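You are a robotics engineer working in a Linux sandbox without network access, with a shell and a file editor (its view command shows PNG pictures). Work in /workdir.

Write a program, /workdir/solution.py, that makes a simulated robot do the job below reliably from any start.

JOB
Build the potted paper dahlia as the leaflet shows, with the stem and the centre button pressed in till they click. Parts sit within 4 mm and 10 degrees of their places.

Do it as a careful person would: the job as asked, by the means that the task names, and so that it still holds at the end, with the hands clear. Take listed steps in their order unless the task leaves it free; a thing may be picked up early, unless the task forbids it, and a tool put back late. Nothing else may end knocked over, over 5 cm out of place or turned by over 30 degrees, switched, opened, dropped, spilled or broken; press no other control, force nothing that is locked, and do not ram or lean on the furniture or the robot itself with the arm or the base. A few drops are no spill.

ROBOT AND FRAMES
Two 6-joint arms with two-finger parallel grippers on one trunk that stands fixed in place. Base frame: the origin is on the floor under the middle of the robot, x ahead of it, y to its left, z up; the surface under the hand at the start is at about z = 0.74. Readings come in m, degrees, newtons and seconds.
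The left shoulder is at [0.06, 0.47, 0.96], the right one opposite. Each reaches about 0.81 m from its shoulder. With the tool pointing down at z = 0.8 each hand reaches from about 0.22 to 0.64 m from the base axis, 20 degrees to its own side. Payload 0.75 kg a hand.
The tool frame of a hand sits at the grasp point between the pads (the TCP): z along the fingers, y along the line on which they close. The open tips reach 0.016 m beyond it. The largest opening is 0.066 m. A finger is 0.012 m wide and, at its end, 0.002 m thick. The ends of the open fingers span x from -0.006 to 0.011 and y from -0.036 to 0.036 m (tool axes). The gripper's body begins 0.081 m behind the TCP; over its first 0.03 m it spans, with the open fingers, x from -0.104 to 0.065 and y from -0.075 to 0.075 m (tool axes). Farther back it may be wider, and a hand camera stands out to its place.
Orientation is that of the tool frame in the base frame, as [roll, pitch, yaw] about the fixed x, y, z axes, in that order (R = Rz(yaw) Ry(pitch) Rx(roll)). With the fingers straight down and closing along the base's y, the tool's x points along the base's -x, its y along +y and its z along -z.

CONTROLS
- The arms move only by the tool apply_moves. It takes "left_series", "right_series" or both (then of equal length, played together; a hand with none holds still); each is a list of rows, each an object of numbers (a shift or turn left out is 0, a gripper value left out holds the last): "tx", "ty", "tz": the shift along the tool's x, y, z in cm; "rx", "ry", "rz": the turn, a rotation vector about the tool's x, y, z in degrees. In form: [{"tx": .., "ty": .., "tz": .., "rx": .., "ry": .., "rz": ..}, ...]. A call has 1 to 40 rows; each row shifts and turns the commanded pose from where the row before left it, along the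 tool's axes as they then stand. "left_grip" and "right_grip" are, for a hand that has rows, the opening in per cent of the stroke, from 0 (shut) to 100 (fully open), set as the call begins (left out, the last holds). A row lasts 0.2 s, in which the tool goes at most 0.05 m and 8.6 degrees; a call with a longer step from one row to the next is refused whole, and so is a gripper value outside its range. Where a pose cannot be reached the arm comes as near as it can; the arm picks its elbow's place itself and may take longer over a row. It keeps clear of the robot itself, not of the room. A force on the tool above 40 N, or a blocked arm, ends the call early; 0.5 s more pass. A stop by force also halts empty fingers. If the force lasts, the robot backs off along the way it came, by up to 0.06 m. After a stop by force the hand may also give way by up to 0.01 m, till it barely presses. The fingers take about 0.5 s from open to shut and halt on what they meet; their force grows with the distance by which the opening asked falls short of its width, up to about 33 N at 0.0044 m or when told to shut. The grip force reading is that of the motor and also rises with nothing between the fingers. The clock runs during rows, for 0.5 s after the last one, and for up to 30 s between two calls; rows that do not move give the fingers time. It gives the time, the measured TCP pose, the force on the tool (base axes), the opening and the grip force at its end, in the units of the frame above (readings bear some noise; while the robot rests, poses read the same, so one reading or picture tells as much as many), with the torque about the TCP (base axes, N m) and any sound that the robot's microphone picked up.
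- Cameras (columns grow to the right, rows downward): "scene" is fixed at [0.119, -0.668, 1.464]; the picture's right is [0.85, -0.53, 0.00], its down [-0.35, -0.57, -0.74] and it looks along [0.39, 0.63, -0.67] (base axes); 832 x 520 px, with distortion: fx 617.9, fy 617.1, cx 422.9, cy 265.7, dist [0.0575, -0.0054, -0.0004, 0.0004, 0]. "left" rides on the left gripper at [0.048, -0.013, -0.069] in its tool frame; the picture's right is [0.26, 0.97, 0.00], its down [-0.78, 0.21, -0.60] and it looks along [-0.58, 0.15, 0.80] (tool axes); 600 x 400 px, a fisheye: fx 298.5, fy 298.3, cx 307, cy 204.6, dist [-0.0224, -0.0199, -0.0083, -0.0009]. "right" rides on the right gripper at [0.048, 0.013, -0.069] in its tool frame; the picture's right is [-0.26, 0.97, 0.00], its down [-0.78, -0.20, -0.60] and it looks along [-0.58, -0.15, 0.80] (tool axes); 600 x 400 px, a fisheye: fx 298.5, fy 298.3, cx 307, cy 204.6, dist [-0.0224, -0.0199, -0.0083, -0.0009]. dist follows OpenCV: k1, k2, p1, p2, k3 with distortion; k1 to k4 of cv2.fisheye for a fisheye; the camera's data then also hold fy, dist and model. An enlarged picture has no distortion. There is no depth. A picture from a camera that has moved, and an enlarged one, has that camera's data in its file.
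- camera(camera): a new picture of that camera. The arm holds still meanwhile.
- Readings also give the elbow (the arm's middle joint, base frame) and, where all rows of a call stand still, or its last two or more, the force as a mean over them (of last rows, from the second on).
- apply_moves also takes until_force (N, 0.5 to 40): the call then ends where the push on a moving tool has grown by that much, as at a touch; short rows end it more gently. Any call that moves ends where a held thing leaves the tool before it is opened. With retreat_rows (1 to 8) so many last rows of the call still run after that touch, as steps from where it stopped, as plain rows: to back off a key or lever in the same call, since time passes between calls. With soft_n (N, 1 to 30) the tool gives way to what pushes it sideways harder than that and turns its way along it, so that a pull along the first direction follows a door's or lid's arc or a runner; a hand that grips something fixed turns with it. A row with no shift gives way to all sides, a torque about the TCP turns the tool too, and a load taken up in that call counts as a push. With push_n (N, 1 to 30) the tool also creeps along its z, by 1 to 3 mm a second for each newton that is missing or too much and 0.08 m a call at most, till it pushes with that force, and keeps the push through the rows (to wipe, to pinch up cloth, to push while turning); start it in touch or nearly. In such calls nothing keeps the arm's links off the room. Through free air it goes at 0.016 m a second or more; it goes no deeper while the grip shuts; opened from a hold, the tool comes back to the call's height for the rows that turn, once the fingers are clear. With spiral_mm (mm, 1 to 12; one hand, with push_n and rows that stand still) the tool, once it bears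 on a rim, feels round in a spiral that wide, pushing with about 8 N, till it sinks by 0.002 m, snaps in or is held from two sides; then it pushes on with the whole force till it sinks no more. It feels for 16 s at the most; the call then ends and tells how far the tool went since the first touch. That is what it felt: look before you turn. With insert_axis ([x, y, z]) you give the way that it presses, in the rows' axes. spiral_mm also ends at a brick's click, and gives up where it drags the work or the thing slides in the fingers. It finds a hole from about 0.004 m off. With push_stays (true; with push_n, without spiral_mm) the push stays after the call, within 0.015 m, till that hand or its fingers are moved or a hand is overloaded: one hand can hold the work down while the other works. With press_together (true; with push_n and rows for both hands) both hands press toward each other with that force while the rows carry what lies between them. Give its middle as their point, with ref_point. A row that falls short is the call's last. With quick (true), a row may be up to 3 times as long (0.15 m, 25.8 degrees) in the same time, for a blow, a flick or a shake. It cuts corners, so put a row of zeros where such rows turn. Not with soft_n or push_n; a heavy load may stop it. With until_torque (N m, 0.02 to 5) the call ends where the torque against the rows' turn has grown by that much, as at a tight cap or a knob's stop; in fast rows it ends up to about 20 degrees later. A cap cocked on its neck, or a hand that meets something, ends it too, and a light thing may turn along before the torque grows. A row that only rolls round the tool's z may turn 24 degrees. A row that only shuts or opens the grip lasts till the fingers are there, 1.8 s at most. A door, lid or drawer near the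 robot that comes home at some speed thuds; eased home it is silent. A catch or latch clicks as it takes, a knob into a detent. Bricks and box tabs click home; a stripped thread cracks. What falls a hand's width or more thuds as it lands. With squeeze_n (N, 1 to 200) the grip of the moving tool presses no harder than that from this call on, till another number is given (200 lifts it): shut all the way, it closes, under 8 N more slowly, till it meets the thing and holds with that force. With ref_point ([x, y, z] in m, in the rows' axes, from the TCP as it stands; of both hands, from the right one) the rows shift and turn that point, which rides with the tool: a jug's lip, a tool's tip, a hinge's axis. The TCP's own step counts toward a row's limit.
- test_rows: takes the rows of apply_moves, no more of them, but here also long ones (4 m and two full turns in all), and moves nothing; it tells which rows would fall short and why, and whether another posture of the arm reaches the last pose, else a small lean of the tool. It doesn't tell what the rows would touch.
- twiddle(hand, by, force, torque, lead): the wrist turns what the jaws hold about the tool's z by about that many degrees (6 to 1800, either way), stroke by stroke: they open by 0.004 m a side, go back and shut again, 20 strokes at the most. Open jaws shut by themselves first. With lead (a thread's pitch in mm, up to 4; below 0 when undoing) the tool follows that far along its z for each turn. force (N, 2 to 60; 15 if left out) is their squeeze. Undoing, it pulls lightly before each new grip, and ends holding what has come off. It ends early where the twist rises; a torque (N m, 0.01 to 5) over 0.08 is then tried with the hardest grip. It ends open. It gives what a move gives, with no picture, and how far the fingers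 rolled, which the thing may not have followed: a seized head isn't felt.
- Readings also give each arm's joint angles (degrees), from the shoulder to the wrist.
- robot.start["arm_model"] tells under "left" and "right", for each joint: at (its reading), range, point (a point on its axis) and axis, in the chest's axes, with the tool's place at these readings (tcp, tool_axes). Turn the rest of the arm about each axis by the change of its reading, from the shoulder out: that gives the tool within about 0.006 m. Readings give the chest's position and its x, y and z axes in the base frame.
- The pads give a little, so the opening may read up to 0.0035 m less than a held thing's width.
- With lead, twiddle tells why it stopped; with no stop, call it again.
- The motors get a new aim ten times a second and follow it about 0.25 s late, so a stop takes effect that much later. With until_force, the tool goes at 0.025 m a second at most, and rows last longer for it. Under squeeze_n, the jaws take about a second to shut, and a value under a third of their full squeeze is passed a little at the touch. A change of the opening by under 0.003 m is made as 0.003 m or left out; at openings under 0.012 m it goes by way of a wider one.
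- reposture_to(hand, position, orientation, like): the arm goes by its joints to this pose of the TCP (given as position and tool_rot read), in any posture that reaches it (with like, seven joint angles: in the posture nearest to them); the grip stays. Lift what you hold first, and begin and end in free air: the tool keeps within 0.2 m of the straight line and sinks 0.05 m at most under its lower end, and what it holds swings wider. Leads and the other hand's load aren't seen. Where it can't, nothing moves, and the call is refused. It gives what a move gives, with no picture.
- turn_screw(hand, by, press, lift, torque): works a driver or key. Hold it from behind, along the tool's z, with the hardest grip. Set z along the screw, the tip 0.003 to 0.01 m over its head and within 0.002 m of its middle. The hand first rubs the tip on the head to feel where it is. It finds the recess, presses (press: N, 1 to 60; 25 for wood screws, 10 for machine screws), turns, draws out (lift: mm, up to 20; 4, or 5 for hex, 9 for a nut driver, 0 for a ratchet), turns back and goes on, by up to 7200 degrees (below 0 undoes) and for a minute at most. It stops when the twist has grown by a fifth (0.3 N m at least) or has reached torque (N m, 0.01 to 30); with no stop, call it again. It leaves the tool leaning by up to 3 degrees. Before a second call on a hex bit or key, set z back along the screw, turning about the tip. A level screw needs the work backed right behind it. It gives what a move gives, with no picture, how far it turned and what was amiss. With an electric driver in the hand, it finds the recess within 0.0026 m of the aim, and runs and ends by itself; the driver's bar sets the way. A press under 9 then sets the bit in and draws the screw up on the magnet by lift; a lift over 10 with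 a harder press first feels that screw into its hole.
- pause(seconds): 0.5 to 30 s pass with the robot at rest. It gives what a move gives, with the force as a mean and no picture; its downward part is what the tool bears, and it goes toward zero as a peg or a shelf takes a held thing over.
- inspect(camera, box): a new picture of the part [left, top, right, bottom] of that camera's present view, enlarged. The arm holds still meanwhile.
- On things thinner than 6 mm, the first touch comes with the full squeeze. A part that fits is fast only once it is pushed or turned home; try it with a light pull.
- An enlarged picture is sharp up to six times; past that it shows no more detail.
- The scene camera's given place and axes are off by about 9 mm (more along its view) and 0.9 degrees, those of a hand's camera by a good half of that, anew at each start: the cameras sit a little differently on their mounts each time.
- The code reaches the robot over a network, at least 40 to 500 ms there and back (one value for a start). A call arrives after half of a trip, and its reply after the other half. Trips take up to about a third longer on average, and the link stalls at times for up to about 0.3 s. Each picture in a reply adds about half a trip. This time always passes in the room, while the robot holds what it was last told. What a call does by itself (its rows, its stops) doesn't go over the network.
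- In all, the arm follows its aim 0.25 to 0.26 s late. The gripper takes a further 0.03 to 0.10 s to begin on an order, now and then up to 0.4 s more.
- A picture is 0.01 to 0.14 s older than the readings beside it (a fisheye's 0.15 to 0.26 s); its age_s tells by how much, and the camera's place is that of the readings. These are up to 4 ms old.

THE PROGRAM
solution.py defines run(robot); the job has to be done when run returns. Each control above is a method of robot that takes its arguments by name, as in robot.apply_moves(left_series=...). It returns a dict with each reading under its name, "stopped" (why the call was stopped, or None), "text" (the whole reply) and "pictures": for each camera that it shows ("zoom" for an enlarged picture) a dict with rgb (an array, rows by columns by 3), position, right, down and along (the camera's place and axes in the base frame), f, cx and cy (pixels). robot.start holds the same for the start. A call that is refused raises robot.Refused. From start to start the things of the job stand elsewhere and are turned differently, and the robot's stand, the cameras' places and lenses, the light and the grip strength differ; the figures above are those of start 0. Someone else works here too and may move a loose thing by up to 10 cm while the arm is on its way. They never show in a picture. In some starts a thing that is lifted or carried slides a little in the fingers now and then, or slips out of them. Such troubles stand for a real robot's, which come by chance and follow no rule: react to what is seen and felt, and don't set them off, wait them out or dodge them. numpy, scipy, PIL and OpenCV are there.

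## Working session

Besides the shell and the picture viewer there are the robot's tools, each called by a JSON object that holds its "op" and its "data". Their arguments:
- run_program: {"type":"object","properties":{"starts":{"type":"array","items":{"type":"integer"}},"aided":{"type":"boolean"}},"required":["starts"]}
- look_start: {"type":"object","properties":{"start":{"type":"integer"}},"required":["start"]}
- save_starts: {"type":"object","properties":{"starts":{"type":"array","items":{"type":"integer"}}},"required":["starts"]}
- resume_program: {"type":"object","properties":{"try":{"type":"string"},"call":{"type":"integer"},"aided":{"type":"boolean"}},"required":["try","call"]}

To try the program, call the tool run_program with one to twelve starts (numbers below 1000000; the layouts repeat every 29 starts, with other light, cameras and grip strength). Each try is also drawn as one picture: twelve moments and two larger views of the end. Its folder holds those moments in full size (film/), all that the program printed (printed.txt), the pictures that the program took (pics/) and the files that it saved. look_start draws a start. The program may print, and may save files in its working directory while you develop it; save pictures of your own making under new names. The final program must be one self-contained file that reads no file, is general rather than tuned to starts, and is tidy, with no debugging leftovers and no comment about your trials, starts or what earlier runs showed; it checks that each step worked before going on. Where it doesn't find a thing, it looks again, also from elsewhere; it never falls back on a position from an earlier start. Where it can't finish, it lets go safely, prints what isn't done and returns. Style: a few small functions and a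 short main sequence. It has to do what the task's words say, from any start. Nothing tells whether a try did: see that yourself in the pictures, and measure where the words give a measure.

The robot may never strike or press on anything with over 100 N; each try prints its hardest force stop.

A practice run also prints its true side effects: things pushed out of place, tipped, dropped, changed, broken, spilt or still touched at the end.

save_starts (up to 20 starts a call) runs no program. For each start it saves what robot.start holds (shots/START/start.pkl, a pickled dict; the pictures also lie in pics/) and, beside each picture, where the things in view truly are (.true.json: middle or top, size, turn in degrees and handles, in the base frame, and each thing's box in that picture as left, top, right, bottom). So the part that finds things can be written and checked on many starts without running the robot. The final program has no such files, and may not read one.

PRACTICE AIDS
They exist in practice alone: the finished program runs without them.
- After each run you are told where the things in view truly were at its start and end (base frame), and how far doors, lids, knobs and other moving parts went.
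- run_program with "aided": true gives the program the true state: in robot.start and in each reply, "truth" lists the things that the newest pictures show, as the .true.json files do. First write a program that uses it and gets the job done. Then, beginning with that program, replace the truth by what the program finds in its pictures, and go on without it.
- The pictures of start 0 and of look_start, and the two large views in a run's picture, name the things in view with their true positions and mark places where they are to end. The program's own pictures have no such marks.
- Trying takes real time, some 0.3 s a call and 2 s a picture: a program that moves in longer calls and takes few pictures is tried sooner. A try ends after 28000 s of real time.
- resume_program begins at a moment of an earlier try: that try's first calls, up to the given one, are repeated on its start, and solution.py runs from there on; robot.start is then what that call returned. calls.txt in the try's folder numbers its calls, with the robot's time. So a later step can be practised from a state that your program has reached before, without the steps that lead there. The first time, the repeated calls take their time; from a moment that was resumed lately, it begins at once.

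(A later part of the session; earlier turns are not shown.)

```bash
cd /workdir && cat src/80_steps.py src/90_main.py
```

```text
# ---------------------------------------------------------------- the stem

STEM_GRIP = frame((-0.004, 0, 0.008))  # from the stem's axis to the fingertips
STEM_TILT, STEM_GRIP_HEIGHT, HOLDER_FLOOR = 64, 0.092, 0.008


def holds(arm, width):
    return -0.006 < arm.reading("finger_gap") - width < 0.003


def stem_stance(bench, point):
    low = np.vstack([bench.fixtures()[:-1], bench.flower(0)[:1], *map(footprint, bench.loose)])
    ways = [way for way in stances(bench.arms[:1], point, [STEM_TILT], low) if not skew_side(way, point)]
    if not ways:
        raise Mishap("the hand has no room for the stem")
    return ways[0]


def find_stem_top(arm, guess, enough):
    view = arm.zoom(guess, 0.03)
    found, shows = find_circles(view, guess, 0.016, (STEM_FLAT,), bright=True)
    dbg_view('top', view, guess=guess, found=found, shows=shows, off=(found - guess) * 1000)
    if shows < enough:
        raise Mishap("the stem's top is not in its place")
    return found


def take_stem(bench):
    """Draws the stem from its holder; gives the arm that has it."""
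    point = bench.holder + (HOLDER_FLOOR + STEM_GRIP_HEIGHT) * UP
    stance = stem_stance(bench, point)
    arm = stance.arm
    bench.go_above(arm, posed(stance, point) @ STEM_GRIP)
    arm.grip(FULL_OPENING)
    find_stem_top(arm, bench.holder + (HOLDER_FLOOR + STEM_LENGTH) * UP, 0.7)
    arm.lower(posed(stance, point + 0.03 * UP) @ STEM_GRIP)
    view = arm.look()
    ends, width, shows = trace_stem(view, point - 0.04 * UP, point + 0.04 * UP, 0.012)
    dbg_view('stem', view, ends=ends, width=width, shows=shows)
    if shows < 0.6:
        raise Mishap("the stem is not in its place")
    low, high = view.eye + (ends - view.eye) * 1.97 * STEM_RADIUS / width
    grasp = posed(stance, low + (high - low) * (point - low)[2] / (high - low)[2]) @ STEM_GRIP
    arm.lower(grasp)
    arm.grip(0.0, squeeze_n=200)
    if not holds(arm, 2 * STEM_RADIUS):
        raise Mishap("the fingers missed the stem")
    arm.origin = grasp
    arm.lift(grasp, 0.1)
    return arm


def sight_stem(bench, arm, skew):
    """Looks at the held stem from one side. Gives the hole's place, the normal and the distance from there of the plane through
    the eye and the stem, and the pose of the holding hand, which sinks a little as it waits; None if they don't show."""
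    watcher = bench.other(arm)
    azimuth = bearing(bench.pot - shoulder(watcher.hand)) + skew
    watcher.swing(at_travel(watcher, frame(bench.pot - 0.14 * heading(azimuth), hand_rotation(azimuth, 44))))
    view = watcher.zoom(bench.pot + 0.025 * UP, 0.05)
    hole, round_ = find_circles(view, bench.pot, 0.014, (POT_MOUTH,))
    ends, _, shows = trace_stem(view, hole + 0.034 * UP, hole + 0.074 * UP, 0.014)
    dbg_view('hole', view, hole=hole, round=round_, ends=ends, shows=shows, hand=arm.pose[:3, 3] * 1000, tip=apply(arm.pose, arm.focus) * 1000)
    normal = unit(np.cross(*(ends - view.eye)))
    return (hole, normal, normal @ (view.eye - hole), arm.pose) if round_ > 0.9 and shows > 0.5 else None


def measure_stem(bench, arm, hold):
    """The pose of the stem's foot in the hand, brought up to date by the other hand's camera; None if it doesn't show above the hole."""
    watcher = bench.other(arm)
    dbg('before', arm.pose[:3, 3] * 1000, apply(arm.pose, arm.focus) * 1000)
    sights = [sight_stem(bench, arm, skew) for skew in np.array([30, -30]) * np.sign(watcher.aim[5] * SIDE[watcher.hand])]
    if not all(sights):
        return None
    bench.pot = np.mean([hole for hole, *_ in sights], axis=0)
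    planes = np.array([np.r_[normal, -normal @ bench.pot - distance] @ hand @ hold for _, normal, distance, hand in sights])
    low, high = (np.r_[np.linalg.solve(planes[:, :2], -planes[:, 2:] @ (height, 1)), height] for height in (0.0, 0.05))
    dbg('hole', low * 1000, np.degrees(np.cross(UP, unit(high - low))), (sights[0][0] - sights[1][0]) * 1000)
    return hold @ frame(low, turn(np.degrees(np.cross(UP, unit(high - low)))))


def try_hole(arm, pose):
    """Lines the stem's foot up with the hole; tells whether it goes in at a light touch."""
    for _ in range(4):
        arm.lift(raised(pose, 0.01), 0.025)
        if apart(arm.lower(raised(pose, 0.0065)), (0, 0)) < 0.0011:
            break
        dbg('gate', arm.miss(raised(pose, 0.0065)) * 1000)
    entered = all(arm.lower(raised(pose, -depth), give=0.0035)[2] < 0.003 for depth in (0.0, 0.008))
    dbg('entry', entered, arm.miss(pose) * 1000)
    return entered


def enter_hole(bench, arm):
    """Sets the held stem into the hole; gives the hand's pose for its foot in the hole's mouth."""
    hold = np.linalg.inv(frame(STEM_GRIP_HEIGHT * UP, hand_rotation(0, STEM_TILT)) @ STEM_GRIP)
    for _ in range(10):
        upright = about_z(stem_stance(bench, bench.pot + (STEM_GRIP_HEIGHT - STEM_DEPTH) * UP).azimuth)
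        pose = frame(bench.pot, upright) @ np.linalg.inv(hold)
        bench.rest(bench.other(arm))
        arm.swing(raised(pose, 0.06))
        arm.focus = hold[:3, 3]
        arm.lower(raised(pose, 0.026))
        seen = measure_stem(bench, arm, hold)
        if seen is not None:
            arm.origin, hold, arm.focus = arm.origin @ hold @ np.linalg.inv(seen), seen, seen[:3, 3]
            pose = frame(bench.pot, upright) @ np.linalg.inv(hold)
            if try_hole(arm, pose):
                return pose
        arm.lift(pose, 0.08)
        if seen is None:
            bench.find_pot(bench.other(arm))
    raise Mishap("the stem does not enter the hole")


def plant_stem(bench):
    arm = take_stem(bench)
    pose, snaps = enter_hole(bench, arm), arm.snaps
    bench.planted, arm.origin = True, None
    arm.lower(raised(pose, 0.005 - STEM_DEPTH))
    if arm.snaps == snaps:
        arm.press(pose[2, 3] - STEM_DEPTH - 0.007)
    bench.clicked = arm.snaps > snaps
    dbg('planted', bench.clicked, arm.miss(pose) * 1000)
    arm.release(FULL_OPENING)
    bench.rest(bench.other(arm))


def look_at_top(bench, stance):
    """Finds the planted stem's top with an empty hand, in the posture in which that hand is going to work there."""
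    bench.go_above(stance.arm, posed(stance, bench.top))
    stance.arm.grip(0.04)
    bench.pot = np.r_[find_stem_top(stance.arm, bench.top, 1.05)[:2], PLASTER]
    return bench.top


def look_at_button(bench, stance):
    """The top of the button that sits on the stem."""
    bench.go_above(stance.arm, posed(stance, bench.top))
    stance.arm.grip(0.04)
    view = stance.arm.zoom(bench.top, 0.03)
    rim, shows = find_circles(view, bench.top + 0.004 * UP, 0.007, (PARTS["button"].hub,))
    dbg_view('cap', view, guess=bench.top, found=rim, shows=shows, off=(rim - bench.top) * 1000)
    if shows < 1.0:
        bench.count_out()
        raise Mishap("the button is not on the stem")
    return rim + 0.006 * UP


def press_home(bench):
    """Presses on the stem or on the button from above, with the fingertips nearly shut, till it clicks."""
    for stance in stances(bench.arms, bench.top, THREADING_TILTS, bench.leaflet)[:9:3]:
        arm, snaps = stance.arm, stance.arm.snaps
        top = look_at_button(bench, stance) if bench.built else look_at_top(bench, stance)
        arm.grip(0.005 if bench.built else 0.002)
        arm.settle(posed(stance, top + 0.005 * UP))
        arm.lower(posed(stance, top + 0.001 * UP))
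        arm.press(top[2] - 0.008)
        bench.clicked = arm.snaps > snaps
        dbg('pressed', bench.clicked, (arm.pose[:3, 3] - top) * 1000)
        arm.lift(arm.pose, TRAVEL - arm.pose[2, 3])
        if bench.clicked:
            return
    raise Mishap("there was no click")


# ---------------------------------------------------------------- the layers

HUB_AHEAD = 0.0025  # of the fingertips' lowest corner, so that it lies well on the pads
SQUEEZE = 6


def measure_hold(arm, part, hold):
    """The pose of a held part's top in the hand, brought up to date by a picture."""
    view = arm.zoom((arm.pose @ hold)[:3, 3], part.hub + 0.008)
    guess = view.hand @ hold
    top, shows = find_hub(view, part, guess[:3, 3], 0.005, 0.005)
    foot, through = find_circles(view, top - (part.height - 0.0006) * guess[:3, 2], 0.0035, (BORE,), [top - 0.0006 * UP])
    dbg_view('hold', view, top=top, shows=shows, foot=foot, through=through, moved=(top - guess[:3, 3]) * 1000, at=apply(np.linalg.inv(view.hand), top) * 1000)
    if shows < 1.0:
        raise Mishap("a part is not held as it should be")
    lean = np.cross(guess[:3, 2], unit(top - foot)) if through > 1.25 else np.zeros(3)
    return np.linalg.inv(view.hand) @ frame(top, turn(np.degrees(lean)) @ guess[:3, :3])


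def measure_turn(arm, part, hold):
    """The same for the part's turn."""
    if not part.tips:
        return hold
    view = arm.zoom((arm.pose @ hold)[:3, 3], 0.65 * part.length)
    held = view.hand @ hold
    off = turned_by(view, held[:3, 3], part, bearing(held[:3, 0]))
    dbg_view('petals', view, top=held[:3, 3], turn=bearing(held[:3, 0]), off=off)
    return hold @ frame(rotation=about_z(off))


def find_again(arm, thing):
    """The middle of a part's top, from just above it."""
    part = PARTS[thing.name]
    view = arm.zoom(thing.position, part.hub + 0.015)
    top, shows = find_hub(view, part, thing.position, 0.008, 0.004, thing.lean)
    dbg_view('hover', view, name=thing.name, top=top, shows=shows, off=(top - thing.position) * 1000)
    if shows < (1.0 if askew(thing) else 1.3):
        raise Mishap(f"the {thing.name} is not in its place")
    return top


def opening_for(part):
    return 2.2 * part.hub + 0.006


def let_go(arm, name, opening):
    """In a cup of petals the fingers open only a little, and close in again above the hub in case they have wedged."""
    if name in CUPS:
        arm.grip(2 * PARTS[name].hub + 0.0045)
        arm.lift(arm.pose, 0.01)
        opening = 2 * PARTS[name].hub + 0.0005
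    arm.release(opening)


def grasp_hub(bench, thing, stance):
    """Shuts the fingers on a part's hub; gives the pose of its top in the hand, with x toward a tip."""
    arm, part, bench.handled = stance.arm, PARTS[thing.name], thing.name
    grasp = posed(stance, pinch_point(thing))
    bench.go_above(arm, grasp)
    arm.grip(opening_for(part) + 0.011 * apart(thing.lean[:, 2], (0, 0)))
    arm.lower(raised(grasp, 0.026), shake=True)
    if not lying(thing):
        thing = thing._replace(position=find_again(arm, thing))
        grasp = posed(stance, pinch_point(thing) - HUB_AHEAD * thing.lean @ heading(stance.azimuth))
    if thing.name in CUPS:  # there the fingers get deeper when they are nearly shut
        arm.lower(raised(grasp, 0.003), shake=True)
        arm.grip(2 * part.hub + 0.0015)
    arm.lower(grasp, shake=True)
    arm.grip(0.0, squeeze_n=SQUEEZE)
    dbg('gripped', arm.reading('finger_gap'), (arm.pose - grasp)[:3, 3] * 1000)
    if not (holds(arm, 2 * part.hub) or lying(thing) and holds(arm, part.height)):
        bench.misses.append((thing.position, arm.hand, stance.azimuth))
        raise Mishap(f"the fingers missed the {thing.name}")
    arm.origin = grasp
    return np.linalg.inv(arm.pose) @ frame(thing.position, thing.lean @ about_z(thing.turn))


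def take(bench, thing, stance):
    """Takes a loose part and lifts it clear; gives the pose of its top in the hand."""
    arm, part, shift = stance.arm, PARTS[thing.name], bench.way_out(thing, bench.layers)
    hold = grasp_hub(bench, thing, stance)
    if shift.any():
        rise = 0.005 if under_deck(thing) else 0.025
        arm.lift(arm.origin, 0.6 * rise)
        arm.origin = frame(shift) @ arm.origin
        arm.step(raised(arm.origin, rise))
    if not askew(thing):
        arm.lift(arm.origin, 0.04)
        hold = measure_turn(arm, part, measure_hold(arm, part, hold))
    arm.lift(arm.origin, TRAVEL - arm.origin[2, 3])
    return hold


def put_down(bench, arm, pose):
    opening = arm.reading("finger_gap") + 0.0055
    bench.go_above(arm, pose)
    arm.lower(pose)
    let_go(arm, bench.handled, opening)


def relocate(bench, thing, ways=None):
    """Moves a part to where it is handier; tells whether there is a way to do that."""
    part, plan = PARTS[thing.name], bench.better_place(thing, bench.ways_to(thing, TILTS, bench.layers) if ways is None else ways)
    if plan:
        taking, dropping, moved = plan
        dbg('=== relocate', thing.name, taking.arm.hand, *taking[2:4], taking.strain, moved.position, *dropping[2:4])
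        hold = take(bench, thing, taking)
        pose = posed(dropping, pinch_point(moved))
        top, foot = apply(pose @ hold, [(0, 0, 0), -part.height * UP])
        pose = raised(pose, TABLE + part.hub * apart(top, foot) / part.height - min(top[2], foot[2]))
        put_down(bench, taking.arm, pose)
        moved = moved._replace(position=(pose @ hold)[:3, 3], turn=bearing((pose @ hold)[:3, 0]))
        bench.loose, bench.handled = [moved if t is thing else t for t in bench.loose], None
    return plan is not None


def lay_straight(bench, thing):
    """A sleeve that can't be stood up where it lies is shifted first."""
    if lying(thing):
        return any(relocate(bench, end) for end in both_ends(thing)) or relocate(bench, thing, bench.ways_to_shift(thing))
    return relocate(bench, thing)


def take_stock(bench):
    """Surveys the table, and lays parts that have fallen askew in free places, the uppermost first."""
    for _ in range(6):
        bench.survey()
        if "large leaves" not in bench.built:
            bench.choose_turn()
        thing = max(filter(askew, bench.loose), key=lambda t: t.position[2] - PARTS[t.name].height, default=None)
        if thing is None:
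            return
        if not lay_straight(bench, thing):
            break
    raise Mishap(f"the {thing.name} can't be laid straight")


def make_room(bench):
    """Moves parts that the flower would hem in; before the stem is planted, only those that it would make hard to get at."""
    for thing in bench.loose:
        if bench.hemmed_in(thing) and (bench.planted or bench.effort(thing, 0) > max(TIGHT, bench.effort(thing, None))):
            relocate(bench, thing)


def bring(bench, stance, part, hold):
    """Carries a held part above the stem, in that turn of the leaflet's which is nearest to the planned stance;
    gives the hand's pose for its foot level with the stem's tip."""
    planned = bearing((posed(stance, bench.pot) @ hold)[:3, 0])
    turns = bench.turn + part.turn + np.arange(0, 360, period(part)) if part.tips else planned + np.arange(-30, 31, 10)
    top = bench.release_point(len(bench.built)) + (part.height - part.pinch) * UP
    scores = {right + off: strain(stance.arm, frame(top, about_z(right + off)) @ np.linalg.inv(hold), bench.leaflet, 0.4 * SLACK)
              + abs(wrap(right - planned)) / 60 + abs(off) / 3 for right in turns for off in (0, -2, 2, -4, 4)}
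    dbg('turn', planned, min(scores, key=scores.get), min(scores.values()))
    if min(scores.values()) == np.inf:
        raise Mishap("the part lies turned too far in the fingers")
    pose = frame(bench.top + part.height * UP, about_z(min(scores, key=scores.get))) @ np.linalg.inv(hold)
    bench.go_above(stance.arm, pose)
    return pose


def is_on_stem(arm, part, hold, pose):
    """Whether a part that has taken the stem's tip slides on until the whole tip shows at the top of its bore."""
    for depth in part.height + np.array([0.0, 0.004]):
        if arm.lower(raised(pose, -depth), give=0.006)[2] > 0.0045:
            return False
        view = arm.zoom((arm.pose @ hold)[:3, 3], part.hub + 0.008)
        shows = find_circles(view, np.r_[(view.hand @ hold)[:2, 3], STEM_TOP], 0.002, (STEM_FLAT,), bright=True)[1]
        dbg_view('in', view, top=(view.hand @ hold)[:3, 3], shows=shows)
        if not 1.0 < shows < 1.36:
            break
    return shows > 1.3


def enter_bore(bench, stance, part, hold):
    """Sets a held part on the stem's tip; gives the hand's pose for the part's foot level with the tip, and the hold."""
    arm, planned = stance.arm, hold
    pose, bench.offered = bring(bench, stance, part, hold), True
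    for _ in range(4):
        arm.lower(raised(pose, 0.011))
        if part is PARTS["button"]:
            arm.grip(0.0, squeeze_n=200)
        hold = measure_turn(arm, part, measure_hold(arm, part, hold))
        arm.focus = apply(hold, -part.height * UP)
        if np.linalg.norm(turn_of(planned[:3, :3].T @ hold[:3, :3])) > 4:
            dbg('shifted', turn_of(planned[:3, :3].T @ hold[:3, :3]))
            arm.lift(pose, TRAVEL - pose[2, 3])
            pose, planned = bring(bench, stance, part, hold), hold
        pose = frame(bench.top - apply(pose, arm.focus)) @ pose
        arm.settle(raised(pose, 0.004))
        miss = arm.lower(raised(pose, -0.006), shake=True)
        dbg('entry', miss * 1000)
        if miss[2] < 0.0033 and (part is PARTS["button"] or is_on_stem(arm, part, hold, pose)):
            return pose, hold
        arm.lift(pose, 0.028)
    raise Mishap("a part does not go on the stem")


def layer_turn(bench, arm, layer, lifted=0.0):
    """How far a layer is turned from the leaflet's turn."""
    part, top = PARTS[ORDER[layer]], np.r_[bench.pot[:2], seat_height(layer + 1) + lifted]
    view = arm.zoom(top, 0.6 * part.length)
    off = wrap(turned_by(view, top, part, bench.turn + part.turn), period(part))
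    dbg_view('seated', view, top=top, name=ORDER[layer], turn=bench.turn + part.turn, off=off)
    return off


def twist(bench, arm, layer):
    """Lifts the layer that the hand holds on the stem clear of the one beneath, and gives it the leaflet's turn."""
    start, rise = arm.pose, 0.008 if ORDER[layer] in CUPS else 0.005
    arm.lift(start, rise)
    off = np.clip(layer_turn(bench, arm, layer, (arm.pose - start)[2, 3]), -25, 25)
    poses = [frame(bench.pot, about_z(-angle)) @ frame(-bench.pot) @ start for angle in np.linspace(0, off, 2 + int(abs(off) / 3))]
    arm.lead(start, poses[-1])
    for pose in poses[1:]:
        arm.step(raised(pose, rise))
    arm.lift(poses[-1], rise)
    dbg('turned', arm.reading('finger_gap'), arm.miss(poses[-1]) * 1000)


def regrip_stance(bench, arm, point, tilts):
    """A stance at the stem, best of this arm and with room to turn either way."""
    ways = stances(bench.arms, point, tilts, np.vstack([bench.fixtures(), *map(footprint, bench.loose)]))
    roomy = [way for way in ways if sum((other.arm, other.tilt) == (way.arm, way.tilt) and abs(other.azimuth - way.azimuth) < 20 for other in ways) > 12]
    return min(roomy or ways, key=lambda way: way.strain + (way.arm is not arm), default=None)


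def turn_layer(bench, arm, layer):
    """Takes the top layer by its hub again, from the side if it lies far below the stem's tip, and turns it right."""
    part, cup = PARTS[ORDER[layer]], ORDER[layer] in CUPS
    height = seat_height(layer) + part.pinch + (0.0025 if cup else 0.001)
    deep = height < STEM_TOP - GUIDED - 0.005
    stance = regrip_stance(bench, arm, np.r_[bench.pot[:2], height], (55, 62) if deep else THREADING_TILTS)
    if stance is None:
        return
    if stance.arm is not arm:
        arm = stance.arm
        look_at_top(bench, regrip_stance(bench, arm, bench.top, TILTS) or stance)
    grasp = posed(stance, np.r_[bench.pot[:2], height] - (0 if deep else HUB_AHEAD) * heading(stance.azimuth))
    bench.go_above(arm, grasp)
    with suppress(Mishap):  # a layer that slips stays on the stem and is looked at again
        for deeper in (0.0, 0.002):
            arm.grip(opening_for(part) + 0.006 * deep - 0.003 * cup)
            arm.lower(raised(grasp, -deeper), shake=True)
            arm.grip(0.0, squeeze_n=2 * SQUEEZE)
            dbg('regrip', arm.hand, stance[2:4], arm.reading('finger_gap'), arm.miss(grasp) * 1000)
            if holds(arm, 2 * part.hub):
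                twist(bench, arm, layer)
                break
    let_go(arm, ORDER[layer], 2 * part.hub + 0.01)


def lies_on_top(bench, arm, layer):
    """Whether the outline of a layer's hub shows better in its place than that of the hub beneath."""
    view = arm.zoom(np.r_[bench.pot[:2], seat_height(layer + 1)], 0.03)
    own, beneath = (max(find_circles(view, np.r_[bench.pot[:2], seat_height(each + 1) + rise], 0.003, (PARTS[ORDER[each]].hub,))[1]
                        for rise in np.linspace(-0.003, 0.003, 7)) for each in (layer, layer - 1))
    dbg_view('ontop', view, name=ORDER[layer], own=own, beneath=beneath)
    return own > beneath


def check_layer(bench, stance):
    """Makes sure that the top layer is there, and turns it right. The large leaves set the flower's turn for as long as they show."""
    layer, leaves = len(bench.built) - 1, ORDER.index("large leaves")
    for limit in (5, 5, 5, 6.5, 8) if layer >= leaves else ():
        stance.arm.grip(FULL_OPENING)
        if layer < ORDER.index("crimson ring"):
            bench.turn += layer_turn(bench, stance.arm, leaves)
        elif not lies_on_top(bench, stance.arm, layer):
            bench.count_out()
            raise Mishap(f"the {ORDER[layer]} is not on the stem")
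        if layer == leaves or not PARTS[ORDER[layer]].tips or abs(layer_turn(bench, stance.arm, layer)) < limit:
            break
        if limit == 8:
            raise Mishap(f"the {ORDER[layer]} is not turned as the leaflet shows")
        turn_layer(bench, stance.arm, layer)
        look_at_top(bench, stance)


def thread(bench, thing, taking, putting):
    """Puts a part on the stem as the next layer."""
    arm, part = taking.arm, PARTS[thing.name]
    dbg('=== thread', thing.name, arm.hand, *taking[2:4], *putting[2:4], taking.strain, putting.strain)
    look_at_top(bench, putting)
    check_layer(bench, putting)
    pose, hold = enter_bore(bench, putting, part, take(bench, thing, taking))
    if thing.name == "button" and np.linalg.norm((measure_hold(arm, part, hold) - hold)[:3, 3]) > 0.003:
        raise Mishap("the button has given way in the fingers")
    snaps, depth = arm.snaps, STEM_TOP + part.pinch - bench.release_point(len(bench.built))[2]
    bench.count_in(thing.name)
    bench.loose, arm.origin = [t for t in bench.loose if t is not thing], None
    if thing.name == "button":
        arm.press(pose[2, 3] - 0.014)
        bench.clicked = arm.snaps > snaps
    else:
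        arm.lower(raised(pose, -depth))
    dbg('release', bench.clicked, wrap(bearing((arm.pose @ hold)[:3, 0]) - bench.turn - part.turn, period(part)) if part.tips else 0, arm.miss(raised(pose, -depth)) * 1000)
    let_go(arm, thing.name, 2 * part.hub + 0.01)


def add_layer(bench):
    thing, route = bench.next_part()
    if route:
        thread(bench, thing, *route[1:])
    elif not relocate(bench, thing):
        raise Mishap(f"there is no way to the {thing.name}")


# ---------------------------------------------------------------- the job

MISHAPS = 12  # how many are put up with


def clear_hands(bench):
    """Puts back whatever a hand still holds and takes both hands out of the way."""
    for arm in sorted(bench.arms, key=lambda arm: arm.pose[2, 3]):
        arm.reset(arm.joints)
        arm.focus = np.zeros(3)
        if arm.origin is not None:
            arm.grip(0.0)  # fingers that have lost their part take a while to shut
        if arm.origin is not None and arm.reading("finger_gap") > 0.004:
            arm.lift(arm.pose, TRAVEL - arm.pose[2, 3])
            put_down(bench, arm, arm.origin)
        elif arm.origin is not None or arm.pose[2, 3] < TRAVEL - 0.012:
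            arm.release(arm.reading("finger_gap") + 0.006)
    for arm in bench.arms:
        bench.rest(arm)


def build(bench):
    """Carries on from whatever is done already."""
    take_stock(bench)
    dbg_state(bench, 'surveyed')
    if not bench.planted:
        make_room(bench)
        plant_stem(bench)
        dbg_state(bench, 'planted')
    if not bench.clicked:
        press_home(bench)
    make_room(bench)
    while bench.built != ORDER:
        add_layer(bench)
        dbg_state(bench, str(len(bench.built)))
    if not bench.clicked:
        press_home(bench)


def run(robot):
    bench = Bench(robot)
    for attempt in range(MISHAPS + 2):
        try:
            clear_hands(bench)
            if bench.finished or attempt >= MISHAPS:
                break
            build(bench)
        except (Mishap, robot.Refused, ValueError) as mishap:  # the last comes from a picture with nothing in it to fit
            print(f"Starting over, because {mishap}.")
            dbg('MISHAP', mishap)
    missing = ["the stem"] * (not bench.planted) + ORDER[len(bench.built):] + ["the last click"] * (not bench.clicked)
    print("The dahlia is built." if bench.finished else f"Not done: {', '.join(missing)}.")
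```

```bash
cd /workdir && grep -nE "FIRST|CYCLE|RESULT|LG|turned|regrip|MISHAP|=== thread|seated|ontop" runs/052_start162/out.txt | cut -c1-220 | tail -120
```

```text
208:1844 MISHAP the right arm was stopped
218:1950 === thread rose pink ring right 106.5 30 77.54 30 0.496 0.0125
220:1982 140_ontop name dark pink ring own 2.458 beneath 1.787
221:1982 141_seated name dark pink ring turn 45.5 off -0.1942 T TRUE dark [467 -14 912] yaw 45.0 tilt 0
232:2083 === thread coral ring left 30.8 30 -42.05 30 0.35 0.25
234:2098 149_seated name rose pink ring turn 30.5 off 2.687 T TRUE rose [467 -14 924] yaw 141.0 tilt 0
235:2098 FIRST rose pink ring 2.687
236:2098 CYCLE rose pink ring 0 35.17
237:2122 regrip left (np.float64(-21.10642695918346), 35) 0.0162 [ 0.43 -0.19  1.68]
238:2124 150_seated name rose pink ring turn 35.17 off -5.052 T TRUE rose [467 -15 929] yaw 139.0 tilt 0
239:2127 turned 0.0162 [1.02 0.18 7.93]
241:2141 152_ontop name rose pink ring own 2.094 beneath 1.589
242:2141 153_seated name rose pink ring turn 35.17 off 0.8194 T TRUE rose [467 -14 924] yaw 144.0 tilt 0
243:2141 RESULT rose pink ring 0 True 0.8194
244:2143 154_ontop name rose pink ring own 2.078 beneath 1.594
245:2143 155_seated name rose pink ring turn 30.5 off 5.523 T TRUE rose [467 -14 924] yaw 144.0 tilt 0
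246:2168 regrip left (np.float64(-21.11226678603648), 35) 0.016 [-0.45 -0.11  1.79]
247:2169 156_seated name rose pink ring turn 30.5 off -1.623 T TRUE rose [467 -14 925] yaw 138.0 tilt 0
248:2172 turned 0.016 [-0.84  0.03  4.91]
250:2185 158_ontop name rose pink ring own 2.229 beneath 1.719
251:2185 159_seated name rose pink ring turn 30.5 off 0.6605 T TRUE rose [467 -14 924] yaw 139.0 tilt 0
262:2285 === thread peach ring left -46.02 30 -27.11 30 0.1 0.2057
264:2292 167_ontop name coral ring own 2.469 beneath 1.861
265:2292 168_seated name coral ring turn 48.5 off -1.906 T TRUE coral [467 -13 935] yaw 11.0 tilt 0
279:2411 LG held peach z 947.4 gap 0.0168 [(954, 123.0, 1)]
280:2415 LG risen peach z 954.1 gap 0.0229 [(945, 120.0, 0)]
281:2422 === thread cream ring left -94.56 30 -76.09 30 0.275 0.2471
283:2438 178_seated name peach ring turn 30.5 off -0.4444 T TRUE peach [467 -14 945] yaw 120.0 tilt 0
284:2438 FIRST peach ring -0.4444
285:2438 CYCLE peach ring 0 36.75
286:2471 regrip left (np.float64(-21.112266786036486), 35) 0.0067 [-1.46 -0.16  1.58]
287:2477 regrip left (np.float64(-21.112266786036486), 35) 0 [-1.01 -1.06  0.9 ]
288:2477 LG held peach z 942.9 gap 0 [(947, 71.0, 1)]
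289:2481 LG risen peach z 948.8 gap 0.0231 [(945, 101.0, 0)]
291:2503 180_ontop name peach ring own 2.507 beneath 1.758
292:2503 181_seated name peach ring turn 36.75 off 19.23 T TRUE peach [467 -14 945] yaw 101.0 tilt 0
293:2503 RESULT peach ring 0 True 19.23
294:2503 CYCLE peach ring 0 40.66
295:2537 regrip left (np.float64(-21.09017143531603), 35) 0.0162 [ 0.29 -0.32  0.4 ]
296:2539 182_seated name peach ring turn 40.66 off 7.068 T TRUE peach [468 -14 951] yaw 93.0 tilt 1
297:2543 turned 0.0162 [ 0.33 -0.58  5.03]
298:2543 LG held peach z 947.4 gap 0.0162 [(951, 85.0, 1)]
299:2547 LG risen peach z 954.9 gap 0.0221 [(945, 84.0, 0)]
301:2569 184_ontop name peach ring own 2.511 beneath 1.763
302:2569 185_seated name peach ring turn 40.66 off -2.354 T TRUE peach [467 -14 945] yaw 84.0 tilt 0
303:2569 RESULT peach ring 0 True -2.354
304:2571 186_ontop name peach ring own 2.482 beneath 1.738
305:2571 187_seated name peach ring turn 30.5 off 7.619 T TRUE peach [467 -14 945] yaw 84.0 tilt 0
306:2605 regrip left (np.float64(-21.106426959183466), 35) 0.0128 [-1.1  -0.1   1.91]
307:2607 188_seated name peach ring turn 30.5 off 7.723 T TRUE peach [468 -15 946] yaw 84.0 tilt 0
308:2613 turned 0.0065 [-0.47  0.98  1.47]
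309:2613 LG held peach z 945.4 gap 0.0065 [(946, 77.0, 0)]
310:2617 LG risen peach z 952.3 gap 0.0227 [(945, 76.0, 0)]
312:2639 190_ontop name peach ring own 2.481 beneath 1.83
313:2639 191_seated name peach ring turn 30.5 off 0.9035 T TRUE peach [470 -15 945] yaw 76.0 tilt 0
324:2733 LG held cream z 957.0 gap 0.0172 [(962, 98.0, 2)]
325:2737 LG risen cream z 969.7 gap 0.0223 [(955, 98.0, 0)]
326:2744 === thread stamen ring right 120.1 30 77.3 30 0.3743 0.0125
328:2759 199_seated name cream ring turn 53 off 0.5068 T TRUE cream [470 -15 955] yaw 98.0 tilt 0
329:2759 FIRST cream ring 0.5068
330:2759 CYCLE cream ring 0 55.38
331:2783 regrip right (np.float64(77.15774280449324), 30) 0.016 [-0.55  0.04  0.98]
332:2786 200_seated name cream ring turn 55.38 off -0.6375 T TRUE cream [471 -15 963] yaw 99.0 tilt 0
333:2788 turned 0.016 [ 1.07 -0.4  12.2 ]
334:2788 LG held cream z 965.7 gap 0.016 [(968, 100.0, 3)]
335:2792 LG risen cream z 975.3 gap 0.0221 [(955, 100.0, 0)]
337:2804 202_ontop name cream ring own 2.48 beneath 1.794
338:2804 203_seated name cream ring turn 55.38 off -0.5675 T TRUE cream [471 -14 955] yaw 100.0 tilt 0
339:2804 RESULT cream ring 0 True -0.5675
340:2804 CYCLE cream ring 0 63.19
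341:2827 regrip right (np.float64(77.17097291259262), 30) 0.016 [0.1  0.33 1.38]
342:2829 204_seated name cream ring turn 63.19 off -8.495 T TRUE cream [471 -14 962] yaw 99.0 tilt 0
343:2833 turned 0.0162 [1.06 0.67 9.12]
344:2833 LG held cream z 963.0 gap 0.0162 [(964, 108.0, 1)]
345:2838 LG risen cream z 974.6 gap 0.0221 [(955, 106.0, 0)]
347:2851 206_ontop name cream ring own 2.521 beneath 1.712
348:2851 207_seated name cream ring turn 63.19 off -2.262 T TRUE cream [470 -15 955] yaw 106.0 tilt 0
349:2851 RESULT cream ring 0 True -2.262
350:2851 CYCLE cream ring 0 60.94
351:2875 regrip right (np.float64(77.17795511613022), 30) 0.016 [-0.77 -1.03  1.04]
352:2877 208_seated name cream ring turn 60.94 off -4.712 T TRUE cream [470 -15 965] yaw 101.0 tilt 1
353:2881 turned 0.016 [0.82 1.28 8.1 ]
354:2881 LG held cream z 961.6 gap 0.016 [(965, 105.0, 1)]
355:2885 LG risen cream z 971.1 gap 0.0221 [(955, 105.0, 0)]
357:2897 210_ontop name cream ring own 2.521 beneath 1.703
358:2897 211_seated name cream ring turn 60.94 off -0.5756 T TRUE cream [470 -15 955] yaw 105.0 tilt 0
359:2897 RESULT cream ring 0 True -0.5756
360:2897 CYCLE cream ring 0 62.61
361:2922 regrip right (np.float64(77.15149185431837), 30) 0.016 [0.31 0.04 0.85]
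362:2924 212_seated name cream ring turn 62.61 off -5.878 T TRUE cream [471 -14 963] yaw 102.0 tilt 0
363:2927 turned 0.016 [ 0.17 -0.07  7.27]
364:2927 LG held cream z 960.6 gap 0.016 [(963, 107.0, 1)]
365:2932 LG risen cream z 973.7 gap 0.0221 [(955, 107.0, 0)]
367:2944 214_ontop name cream ring own 2.504 beneath 1.73
368:2944 215_seated name cream ring turn 62.61 off 0.1467 T TRUE cream [470 -15 955] yaw 107.0 tilt 0
369:2944 RESULT cream ring 0 True 0.1467
370:2944 CYCLE cream ring 0 61.01
371:2968 regrip right (np.float64(77.17024013665582), 30) 0.0065 [0.1  0.72 2.58]
373:2977 LG held cream z 955.2 gap 0.0067 [(955, 120.0, 0)]
374:2981 LG risen cream z 961.7 gap 0.0227 [(955, 120.0, 0)]
376:2994 217_ontop name cream ring own 2.5 beneath 1.733
377:2994 218_seated name cream ring turn 61.01 off 14.52 T TRUE cream [470 -14 955] yaw 120.0 tilt 0
378:2994 RESULT cream ring 0 True 14.52
379:2994 CYCLE cream ring 0 49.73
380:3018 regrip right (np.float64(77.16472365417471), 30) 0.0067 [0.59 0.17 2.85]
382:3027 LG held cream z 955.3 gap 0.0069 [(955, 126.0, 0)]
383:3031 LG risen cream z 967.3 gap 0.0231 [(955, 126.0, 0)]
385:3044 220_ontop name cream ring own 2.527 beneath 1.737
386:3044 221_seated name cream ring turn 49.73 off -13.88 T TRUE cream [470 -14 955] yaw 126.0 tilt 0
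387:3044 RESULT cream ring 0 True -13.88
388:3047 222_ontop name cream ring own 2.515 beneath 1.756
389:3047 223_seated name cream ring turn 53 off -17.18 T TRUE cream [470 -14 955] yaw 126.0 tilt 0
390:3071 regrip right (np.float64(77.17024013665582), 30) 0.0067 [-0.49 -0.17  3.35]
391:3079 regrip right (np.float64(77.17024013665582), 30) 0.0063 [ 0.8  -0.01  1.86]
392:3079 LG held cream z 954.4 gap 0.0063 [(956, 124.0, 2)]
393:3083 LG risen cream z 960.8 gap 0.0223 [(955, 97.0, 0)]
395:3097 225_ontop name cream ring own 2.496 beneath 1.798
396:3097 226_seated name cream ring turn 53 off -0.6076 T TRUE cream [470 -14 955] yaw 97.0 tilt 0
405:3189 === thread button right 76 30 77.16 30 0.2738 0.0125
407:3196 232_ontop name stamen ring own 1.45 beneath 0.6398
```

```bash
cd /workdir && cat src/05_kit.py | head -70; for d in runs/052_*; do echo $d; awk '/CYCLE|=== thread/{n=$3} /regrip/{print "  ", n, $0}' $d/out.txt | sed -E 's/\(np.float64\(([-0-9.]{5})[0-9]*\),/(\1/' | awk '{g=$(8)+0; print}' | grep -vE " 0\.01[56][0-9]* \[" | cut -c1-140; done
```

```text
# ---------------------------------------------------------------- the kit

TABLE = 0.74
PLASTER, SOIL = TABLE + 0.047, TABLE + 0.049  # the top of the pot's filling, and where the first layer rests
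STEM_RADIUS, STEM_FLAT, STEM_LENGTH, STEM_DEPTH = 0.00395, 0.00243, 0.221, 0.0315
STEM_TOP = PLASTER + STEM_LENGTH - STEM_DEPTH
BORE, BORE_MOUTH, POT_MOUTH = 0.0044, 0.005, 0.0059  # radii

# length, width: outline seen from above; rim: its height; hub: radius; pinch: height to grip at;
# tips: how many leaves or petals; turn: of a tip against the large leaves, as in the leaflet
Part = namedtuple("Part", "colour length width rim hub height pinch tips turn", defaults=(0, 0.0))
PARTS = {
    "pot": Part("white", 0.080, 0.080, 0.047, POT_MOUTH, 0.047, 0.0),
    "felt disc": Part("grey", 0.054, 0.054, 0.0055, 0.0268, 0.011, 0.002),
    "sleeve": Part("green", 0.012, 0.013, 0.010, 0.007, 0.020, 0.007),
    "large leaves": Part("green", 0.152, 0.039, 0.007, 0.008, 0.012, 0.004, 2, 0.0),
    "small leaves": Part("green", 0.109, 0.029, 0.007, 0.008, 0.012, 0.004, 2, 90.0),
    "calyx": Part("green", 0.044, 0.046, 0.007, 0.009, 0.012, 0.004, 5, 0.0),
    "crimson ring": Part("pink", 0.121, 0.120, 0.009, 0.009, 0.010, 0.002, 12, 0.0),
    "dark pink ring": Part("pink", 0.106, 0.104, 0.011, 0.009, 0.010, 0.0025, 12, 15.0),
    "rose pink ring": Part("pink", 0.092, 0.088, 0.014, 0.009, 0.010, 0.003, 10, 0.0),
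    "coral ring": Part("coral", 0.078, 0.076, 0.015, 0.009, 0.010, 0.003, 10, 18.0),
    "peach ring": Part("peach", 0.064, 0.062, 0.016, 0.009, 0.010, 0.0035, 8, 0.0),
    "cream ring": Part("cream", 0.050, 0.048, 0.016, 0.009, 0.010, 0.004, 8, 22.5),
    "stamen ring": Part("yellow", 0.022, 0.025, 0.007, 0.0109, 0.009, 0.0015),
    "button": Part("brown", 0.015, 0.016, 0.009, 0.009, 0.018, 0.006),
}
CUPS = ("peach ring", "cream ring")  # whose petals stand so steeply that they leave the fingers little room
ORDER = ["felt disc", "sleeve", "large leaves", "sleeve", "small leaves", "sleeve", "calyx", "crimson ring", "dark pink ring",
         "rose pink ring", "coral ring", "peach ring", "cream ring", "stamen ring", "button"]
# the hubs' tones relative to the table's
TONES = {"felt disc": (0.0, -0.11, -0.9), "crimson ring": (1.0, -0.72, -1.2), "dark pink ring": (0.7, -0.58, -0.63),
         "rose pink ring": (0.38, -0.38, -0.27), "coral ring": (0.25, -0.05, -0.1), "peach ring": (0.06, -0.04, 0.12),
         "cream ring": (-0.06, -0.1, 0.1), "stamen ring": (0.07, 1.17, 0.0), "button": (0.22, 0.08, -0.8),
         **{name: (-0.3, 0.28, -0.4) for name, part in PARTS.items() if part.colour == "green"}}
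runs/052_start159
   calyx 1306 regrip right (73.76 30) 0.017 [-0.37  0.   -0.66]
   rose 1976 regrip right (74.06 30) 0.017 [0.03 0.03 0.17]
runs/052_start160
   rose 1843 regrip left (-12.8 30) 0.017 [ 0.12 -0.48  0.25]
   peach 2076 regrip left (-12.8 30) 0.017 [-0.43  0.32 -0.36]
   peach 2129 regrip left (-12.8 30) 0.017 [ 0.6  -0.52  0.28]
   peach 2185 regrip left (-12.8 30) 0.017 [ 0.28 -0.62 -0.04]
runs/052_start161
   small 1098 regrip left (-74.0 55) 0.0144 [-0.31  1.54 -1.14]
   calyx 1387 regrip left (-12.9 30) 0.0172 [-0.03 -0.86 -0.  ]
   crimson 1650 regrip left (-12.9 30) 0.0172 [0.98 0.28 0.36]
   rose 1920 regrip left (-13.0 30) 0.0172 [ 0.35 -0.17  0.05]
runs/052_start162
   calyx 1277 regrip left (-21.0 35) 0.0172 [-0.41  0.39  0.33]
   calyx 1340 regrip left (-21.0 35) 0.017 [-0.34  0.38 -0.69]
   calyx 1401 regrip left (-21.0 35) 0.0172 [ 1.14  0.07 -0.25]
   crimson 1587 regrip right (77.45 30) 0.017 [-0.37  0.12 -0.54]
   crimson 1651 regrip right (77.45 30) 0.0172 [-0.22  0.76  0.07]
   peach 2471 regrip left (-21.1 35) 0.0067 [-1.46 -0.16  1.58]
   peach 2477 regrip left (-21.1 35) 0 [-1.01 -1.06  0.9 ]
   peach 2605 regrip left (-21.1 35) 0.0128 [-1.1  -0.1   1.91]
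   cream 2968 regrip right (77.17 30) 0.0065 [0.1  0.72 2.58]
   cream 3018 regrip right (77.16 30) 0.0067 [0.59 0.17 2.85]
   cream 3071 regrip right (77.17 30) 0.0067 [-0.49 -0.17  3.35]
   cream 3079 regrip right (77.17 30) 0.0063 [ 0.8  -0.01  1.86]
runs/052_start163
   small 778 regrip left (-13.8 55) 0.0147 [-0.4  -0.36 -1.51]
   crimson 1260 regrip left (-16.8 30) 0.0174 [ 0.42 -0.3   1.12]
   rose 1580 regrip left (-16.7 30) 0.0171 [ 0.01 -0.96  0.59]
   peach 1914 regrip left (-16.7 30) 0.0171 [ 0.16 -0.15  0.5 ]
   cream 2150 regrip left (-16.8 30) 0.0171 [ 0.51 -0.19  0.54]
runs/052_start165
   calyx 1268 regrip left (-3.25 30) 0.0171 [ 0.48 -0.26 -0.79]
   calyx 1330 regrip left (-3.25 30) 0.0174 [-0.03 -0.18 -0.08]
   crimson 1649 regrip left (-3.27 30) 0.0174 [ 0.11 -0.15  0.28]
   peach 2322 regrip left (-3.21 30) 0.0171 [-0.7   0.23 -2.08]
runs/052_start166
   small 979 regrip left (-78.3 55) 0.0148 [-0.72  0.88 -1.49]
   cream 2649 regrip left (-17.4 30) 0.0173 [ 0.82 -0.66  0.63]
runs/052_start167
   small 904 regrip right (96.84 55) 0.0143 [ 1.56 -1.1  -0.39]
   small 970 regrip right (96.83 55) 0.0143 [ 0.67 -0.29 -0.25]
   rose 1988 regrip left (-23.7 30) 0.0171 [-0.45 -0.21  0.33]
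   cream 2522 regrip right (93.82 40) 0.007 [0.   0.23 2.29]
   cream 2567 regrip right (93.83 40) 0.0066 [ 1.27 -0.33  1.35]
   cream 2620 regrip right (93.83 40) 0.007 [-0.16  0.7   3.06]
   cream 2804 regrip right (93.85 40) 0.007 [-0.05 -0.02  2.28]
   cream 2811 regrip right (93.85 40) 0.0066 [1.13 0.93 2.01]
runs/052_start168
   small 1238 regrip left (-16.7 55) 0.0148 [-0.75  0.57 -2.09]
   crimson 1642 regrip right (33.01 35) 0.0173 [-0.82 -0.4   0.77]
   cream 2555 regrip right (32.98 35) 0.0065 [-1.17  1.22  3.15]
   cream 2561 regrip right (32.98 35) 0.0173 [-0.24  0.66  0.07]
runs/052_start169
   small 1126 regrip left (-91.3 55) 0.0144 [ 0.56  0.67 -1.48]
   calyx 1443 regrip left (-82.3 30) 0.0173 [-0.26  1.39  0.03]
   calyx 1487 regrip left (-82.3 30) 0.0173 [ 0.69  0.12 -0.84]
   rose 2015 regrip left (-24.3 30) 0.017 [-0.17  0.49 -1.65]
runs/052_start170
   calyx 1183 regrip left (-20.8 30) 0.017 [-0.23  0.22  0.51]
   crimson 1336 regrip right (79.48 30) 0.017 [-0.42  0.38  1.05]
   rose 1629 regrip left (-20.8 30) 0.0174 [ 0.06 -0.67  1.25]
   cream 2454 regrip left (-20.8 30) 0.017 [ 0.52 -0.57  0.06]
runs/052_start171
   small 998 regrip right (82.46 55) 0.0143 [-0.71  0.08  0.29]
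   small 1045 regrip right (82.43 55) 0.0149 [-1.09 -0.32 -1.76]
   crimson 1504 regrip right (79.50 30) 0.0173 [ 0.28 -0.21 -0.01]
   crimson 1563 regrip right (79.51 30) 0.0172 [0.33 0.17 0.48]
   peach 2115 regrip left (-25.6 30) 0.0068 [-0.26 -0.09  0.62]
   peach 2119 regrip left (-25.6 30) 0.0066 [-1.69 -1.11 -1.24]
   peach 2175 regrip left (-25.6 30) 0.0069 [-0.19 -0.13  1.22]
   peach 2181 regrip left (-25.6 30) 0.0068 [ 0.29 -0.67  0.31]
   peach 2239 regrip left (-25.6 30) 0.0068 [-0.78  0.42  0.83]
   peach 2301 regrip left (-25.6 30) 0.0069 [ 0.04 -0.15  2.01]
   peach 2306 regrip left (-25.6 30) 0.0069 [ 0.08 -1.04  0.23]
   cream 2470 regrip right (79.43 30) 0.0134 [ 0.96 -0.39  1.55]
```

```bash
cd /workdir && cat src/40_arm.py
```

```text
# ---------------------------------------------------------------- the arms

PINCH = np.array([-0.002, 0.0, 0.016])  # the fingertips' lowest corner, in tool axes
FULL_OPENING = 0.066
TRAVEL = 1.025  # the height for long moves
SAG = np.array([0.0, 0.95, 0.55, 0.0, 0.1, 0.0])  # how far the joints usually hang from their aims
FRICTION = np.array([0.15, 0.65, 0.45, 0.2, 0.25, 0.3])  # and how far they trail them on top of that
SOFTNESS = np.degrees(1 / np.array([100, 350, 305, 53, 90, 50]))  # degrees that they give for a newton metre


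class Mishap(Exception):
    """A step did not work out."""


class Arm:
    """One arm with its calibration. Its poses are true poses of the tool's axes at the pinch point."""

    reply = None  # the newest readings, which hold both arms

    def __init__(self, robot, hand):
        self.robot, self.hand = robot, hand
        self.offsets, self.base, self.mount = np.zeros(6), np.eye(4), np.eye(4)
        Arm.reply = robot.start
        self.aim, self.lag, self.drift = self.joints, SAG, np.zeros(3)
        self.focus = np.zeros(3)  # the point, in the hand's axes, that short moves steer
        self.origin = None  # the pose in which it took what it holds
        self.snaps = 0
        self.shots = [(self.read_pose, robot.start["pictures"][hand])]  # whole pictures, each with the pose that was read
        self.camera, self.bias = np.linalg.inv(self.read_pose) @ View(self.shots[0][1]).pose, np.zeros(3)

    def reading(self, name):
        return self.reply[f"{self.hand}_{name}"]

    @property
    def read_pose(self):
        return frame(self.reading("position"), Rotation.from_euler("xyz", self.reading("tool_rot"), degrees=True).as_matrix())

    @property
    def joints(self):
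        return inverse(self.hand, self.read_pose)

    @property
    def pose(self):
        return self.pose_at(self.joints)

    def pose_at(self, joints):
        return self.base @ forward(self.hand, joints + self.offsets)[0] @ frame(PINCH)

    def camera_at(self, joints):
        return self.pose_at(joints) @ frame(-PINCH) @ self.mount @ self.camera

    def joints_for(self, pose):
        return inverse(self.hand, np.linalg.inv(self.base) @ pose @ frame(-PINCH)) - self.offsets

    def solve(self, pose, slack):
        """Joint readings for a pose; None if it is out of reach or within the slack of a joint's end."""
        joints = self.joints_for(pose)
        return joints if np.all((joints > JOINT_LOW + slack) & (joints < JOINT_HIGH - slack)) else None

    def reach(self, pose):
        """Joint readings for a pose, or for one close by if it is just out of reach."""
        joints = np.clip(self.joints_for(pose), JOINT_LOW + 1.5, JOINT_HIGH - 0.5)
        if np.linalg.norm((self.pose_at(joints) - pose)[:3, 3]) > 0.03:
            raise Mishap(f"the {self.hand} arm does not reach there")
        return joints

    def above(self, pose, height):
        """The pose so much higher, with the hand leaning outward as far as it takes to keep the elbow bent."""
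        for lean in np.arange(0, max(1, 53 - np.degrees(np.arccos(-pose[2, 2]))), 3):
            higher = frame(pose[:3, 3] + height * UP, turn(lean * unit(np.cross(pose[:3, 2], UP))) @ pose[:3, :3])
            if self.joints_for(higher)[2] > 21 + 50 * height:
                break
        return higher

    def play(self, aims, **options):
        """Sends the arm through joint aims, a row for each."""
        poses = [forward(self.hand, joints)[0] for joints in [self.aim, *aims]]
        steps = [np.linalg.inv(a) @ b for a, b in zip(poses, poses[1:])]
        rows = [dict(zip(("tx", "ty", "tz", "rx", "ry", "rz"), np.r_[100 * s[:3, 3], turn_of(s[:3, :3])].tolist())) for s in steps]
        self.aim = aims[-1]
        for first in range(0, len(rows), 40):
            Arm.reply = self.robot.apply_moves(**{f"{self.hand}_series": rows[first:first + 40]}, **options)
            dbg_reply(self)
            self.snaps += "snap" in str(self.reply.get("heard"))
            if self.reply["stopped"]:
                self.reset(self.joints)
                raise Mishap(f"the {self.hand} arm was stopped")

    def path(self, joints, stride):
        """Aims on the way to a posture: straight in joint space, but with the shoulder keeping the hand from sinking."""
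        for count in range(1, 200):
            aims = np.linspace(self.aim, joints, count + 1)
            places = np.array([forward(self.hand, q)[0][:3, 3] for q in aims])
            sinking = np.linspace(places[0, 2], places[-1, 2], count + 1) - places[:, 2]
            aims[:, 1] -= np.degrees(np.maximum(sinking, 0) / apart(places, shoulder(self.hand)))
            poses = [forward(self.hand, q)[0] for q in aims]
            if all(np.linalg.norm((b - a)[:3, 3]) < stride and np.trace(a[:3, :3].T @ b[:3, :3]) > 2.98 for a, b in zip(poses, poses[1:])):
                return aims[1:]

    def reset(self, joints):
        """Goes to a posture by the robot's own means, after which the commanded pose is known again."""
        self.aim, self.lag, self.drift = joints - SAG, SAG, np.zeros(3)
        pose = forward(self.hand, self.aim)[0]
        angles = Rotation.from_matrix(pose[:3, :3]).as_euler("xyz", degrees=True)
        with suppress(self.robot.Refused):  # so close to the other arm, the next move has to make do without
            Arm.reply = self.robot.reposture_to(hand=self.hand, position=pose[:3, 3].tolist(), orientation=angles.tolist(),
                                                like=np.insert(self.aim, 2, 0.0).tolist())

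    def swing(self, pose):
        """A long move through free air, slower with something in the hand."""
        joints = self.reach(pose)
        self.play([*self.path(joints - SAG, 0.045 if self.origin is None else 0.02), joints - SAG])
        self.reset(joints)

    def step(self, pose, push=0.0, shake=False):
        """A short move, with a downward push in newtons, that allows for the drift seen so far and learns from its miss.
        A shake of the wrist at its end brings the arm closer to its aim."""
        joints = self.reach(frame(-self.drift) @ pose)
        levers = np.array([(self.pose_at(joints + nudge) - self.pose_at(joints))[2, 3] for nudge in 0.01 * np.eye(6)]) / np.radians(0.01)
        aims = self.path(joints - self.lag - push * levers * SOFTNESS, 0.02)
        self.play([*aims[:-1], *(aims[-1] + (0, 0, 0, 0, 0, roll) for roll in ((1.3, -1.3, 0) if shake else (0,)))])
        self.drift = self.drift + 0.3 * self.miss(pose)
        dbg_step(self, pose)

    def miss(self, pose):
        return apply(self.pose - pose, self.focus)

    def lead(self, start, end):
        """Has the aims run ahead of the joints by their friction, for moves in this direction."""
        self.lag = SAG - FRICTION * np.clip((self.reach(end) - self.reach(start)) / 0.3, -1, 1)

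    def lower(self, pose, shake=False, give=0.014):
        """Comes straight down on a pose in ever shorter steps, unless it is held up by more than it gives; gives the miss."""
        height = (self.pose - pose)[2, 3]
        self.lead(raised(pose, 0.02), pose)
        while height > 0:
            height -= height if height < 0.0025 else np.clip(0.33 * height, 0.0017, 0.06)
            self.step(self.above(pose, height), shake=shake and height < 0.05)
            if (self.pose - pose)[2, 3] > height + give:
                break
        return self.miss(pose)

    def settle(self, pose):
        """Comes down on a pose and corrects until it misses it by little in plan view."""
        self.lower(pose, shake=True)
        for _ in range(4):
            if apart(self.miss(pose), (0, 0)) > 0.0007:
                self.step(pose, shake=True)

    def lift(self, pose, height):
        """Goes straight up from a pose, slowly at first."""
        self.lead(pose, raised(pose, 0.02))
        self.drift = self.drift * (0.35, 0.35, 0.0)  # most of it came from friction on the way down
        for rise in (0.004, 0.01, 0.02, 0.04, 0.08, 0.14, 0.2):
            if (self.pose - pose)[2, 3] < rise < 0.8 * height:
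                self.step(self.above(pose, rise))
        self.step(self.above(pose, height))

    def press(self, floor):
        """Pushes straight down, harder and harder, until something snaps or the hand has sunk to that height."""
        start, snaps = self.pose, self.snaps
        for push in np.arange(1.5, 29, 1.5):
            self.step(raised(start, (self.pose - start)[2, 3]), push)
            if self.snaps > snaps or self.pose[2, 3] < floor:
                break
        self.drift[2] = 0.0
        self.step(raised(start, (self.pose - start)[2, 3]))

    def grip(self, opening, **options):
        self.play([self.aim] * 2, **{f"{self.hand}_grip": min(100.0, 100 * opening / FULL_OPENING)}, **options)

    def release(self, opening):
        """Opens the fingers and goes straight up."""
        pose, self.origin, self.focus = self.pose, None, np.zeros(3)
        self.grip(opening)
        self.lift(pose, TRAVEL - pose[2, 3])

    def joints_in(self, picture):
        return inverse(self.hand, frame(self.bias) @ View(picture).pose @ np.linalg.inv(self.camera))

    def view_of(self, picture):
        joints = self.joints_in(picture)
        return View(picture, self.camera_at(joints), self.pose_at(joints))

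    def shoot(self):
        self.shots.append((self.read_pose, self.robot.camera(camera=self.hand)["pictures"][self.hand]))
        return self.shots[-1][1]

    def look(self):
        return self.view_of(self.shoot())

    def zoom(self, point, reach):
        """An enlarged picture of the surroundings of a point."""
        view = View(self.shots[0][1], self.camera_at(self.joints))
        half = np.clip(reach / np.linalg.norm(point - view.eye) * view.focal[0], 50, 190)
        middle = np.clip(view.project(point), half, np.array(view.rgb.shape[1::-1]) - half)
        box = np.r_[middle - half, middle + half].round().astype(int).tolist()
        return self.view_of(self.robot.inspect(camera=self.hand, box=box)["pictures"]["zoom"])
```

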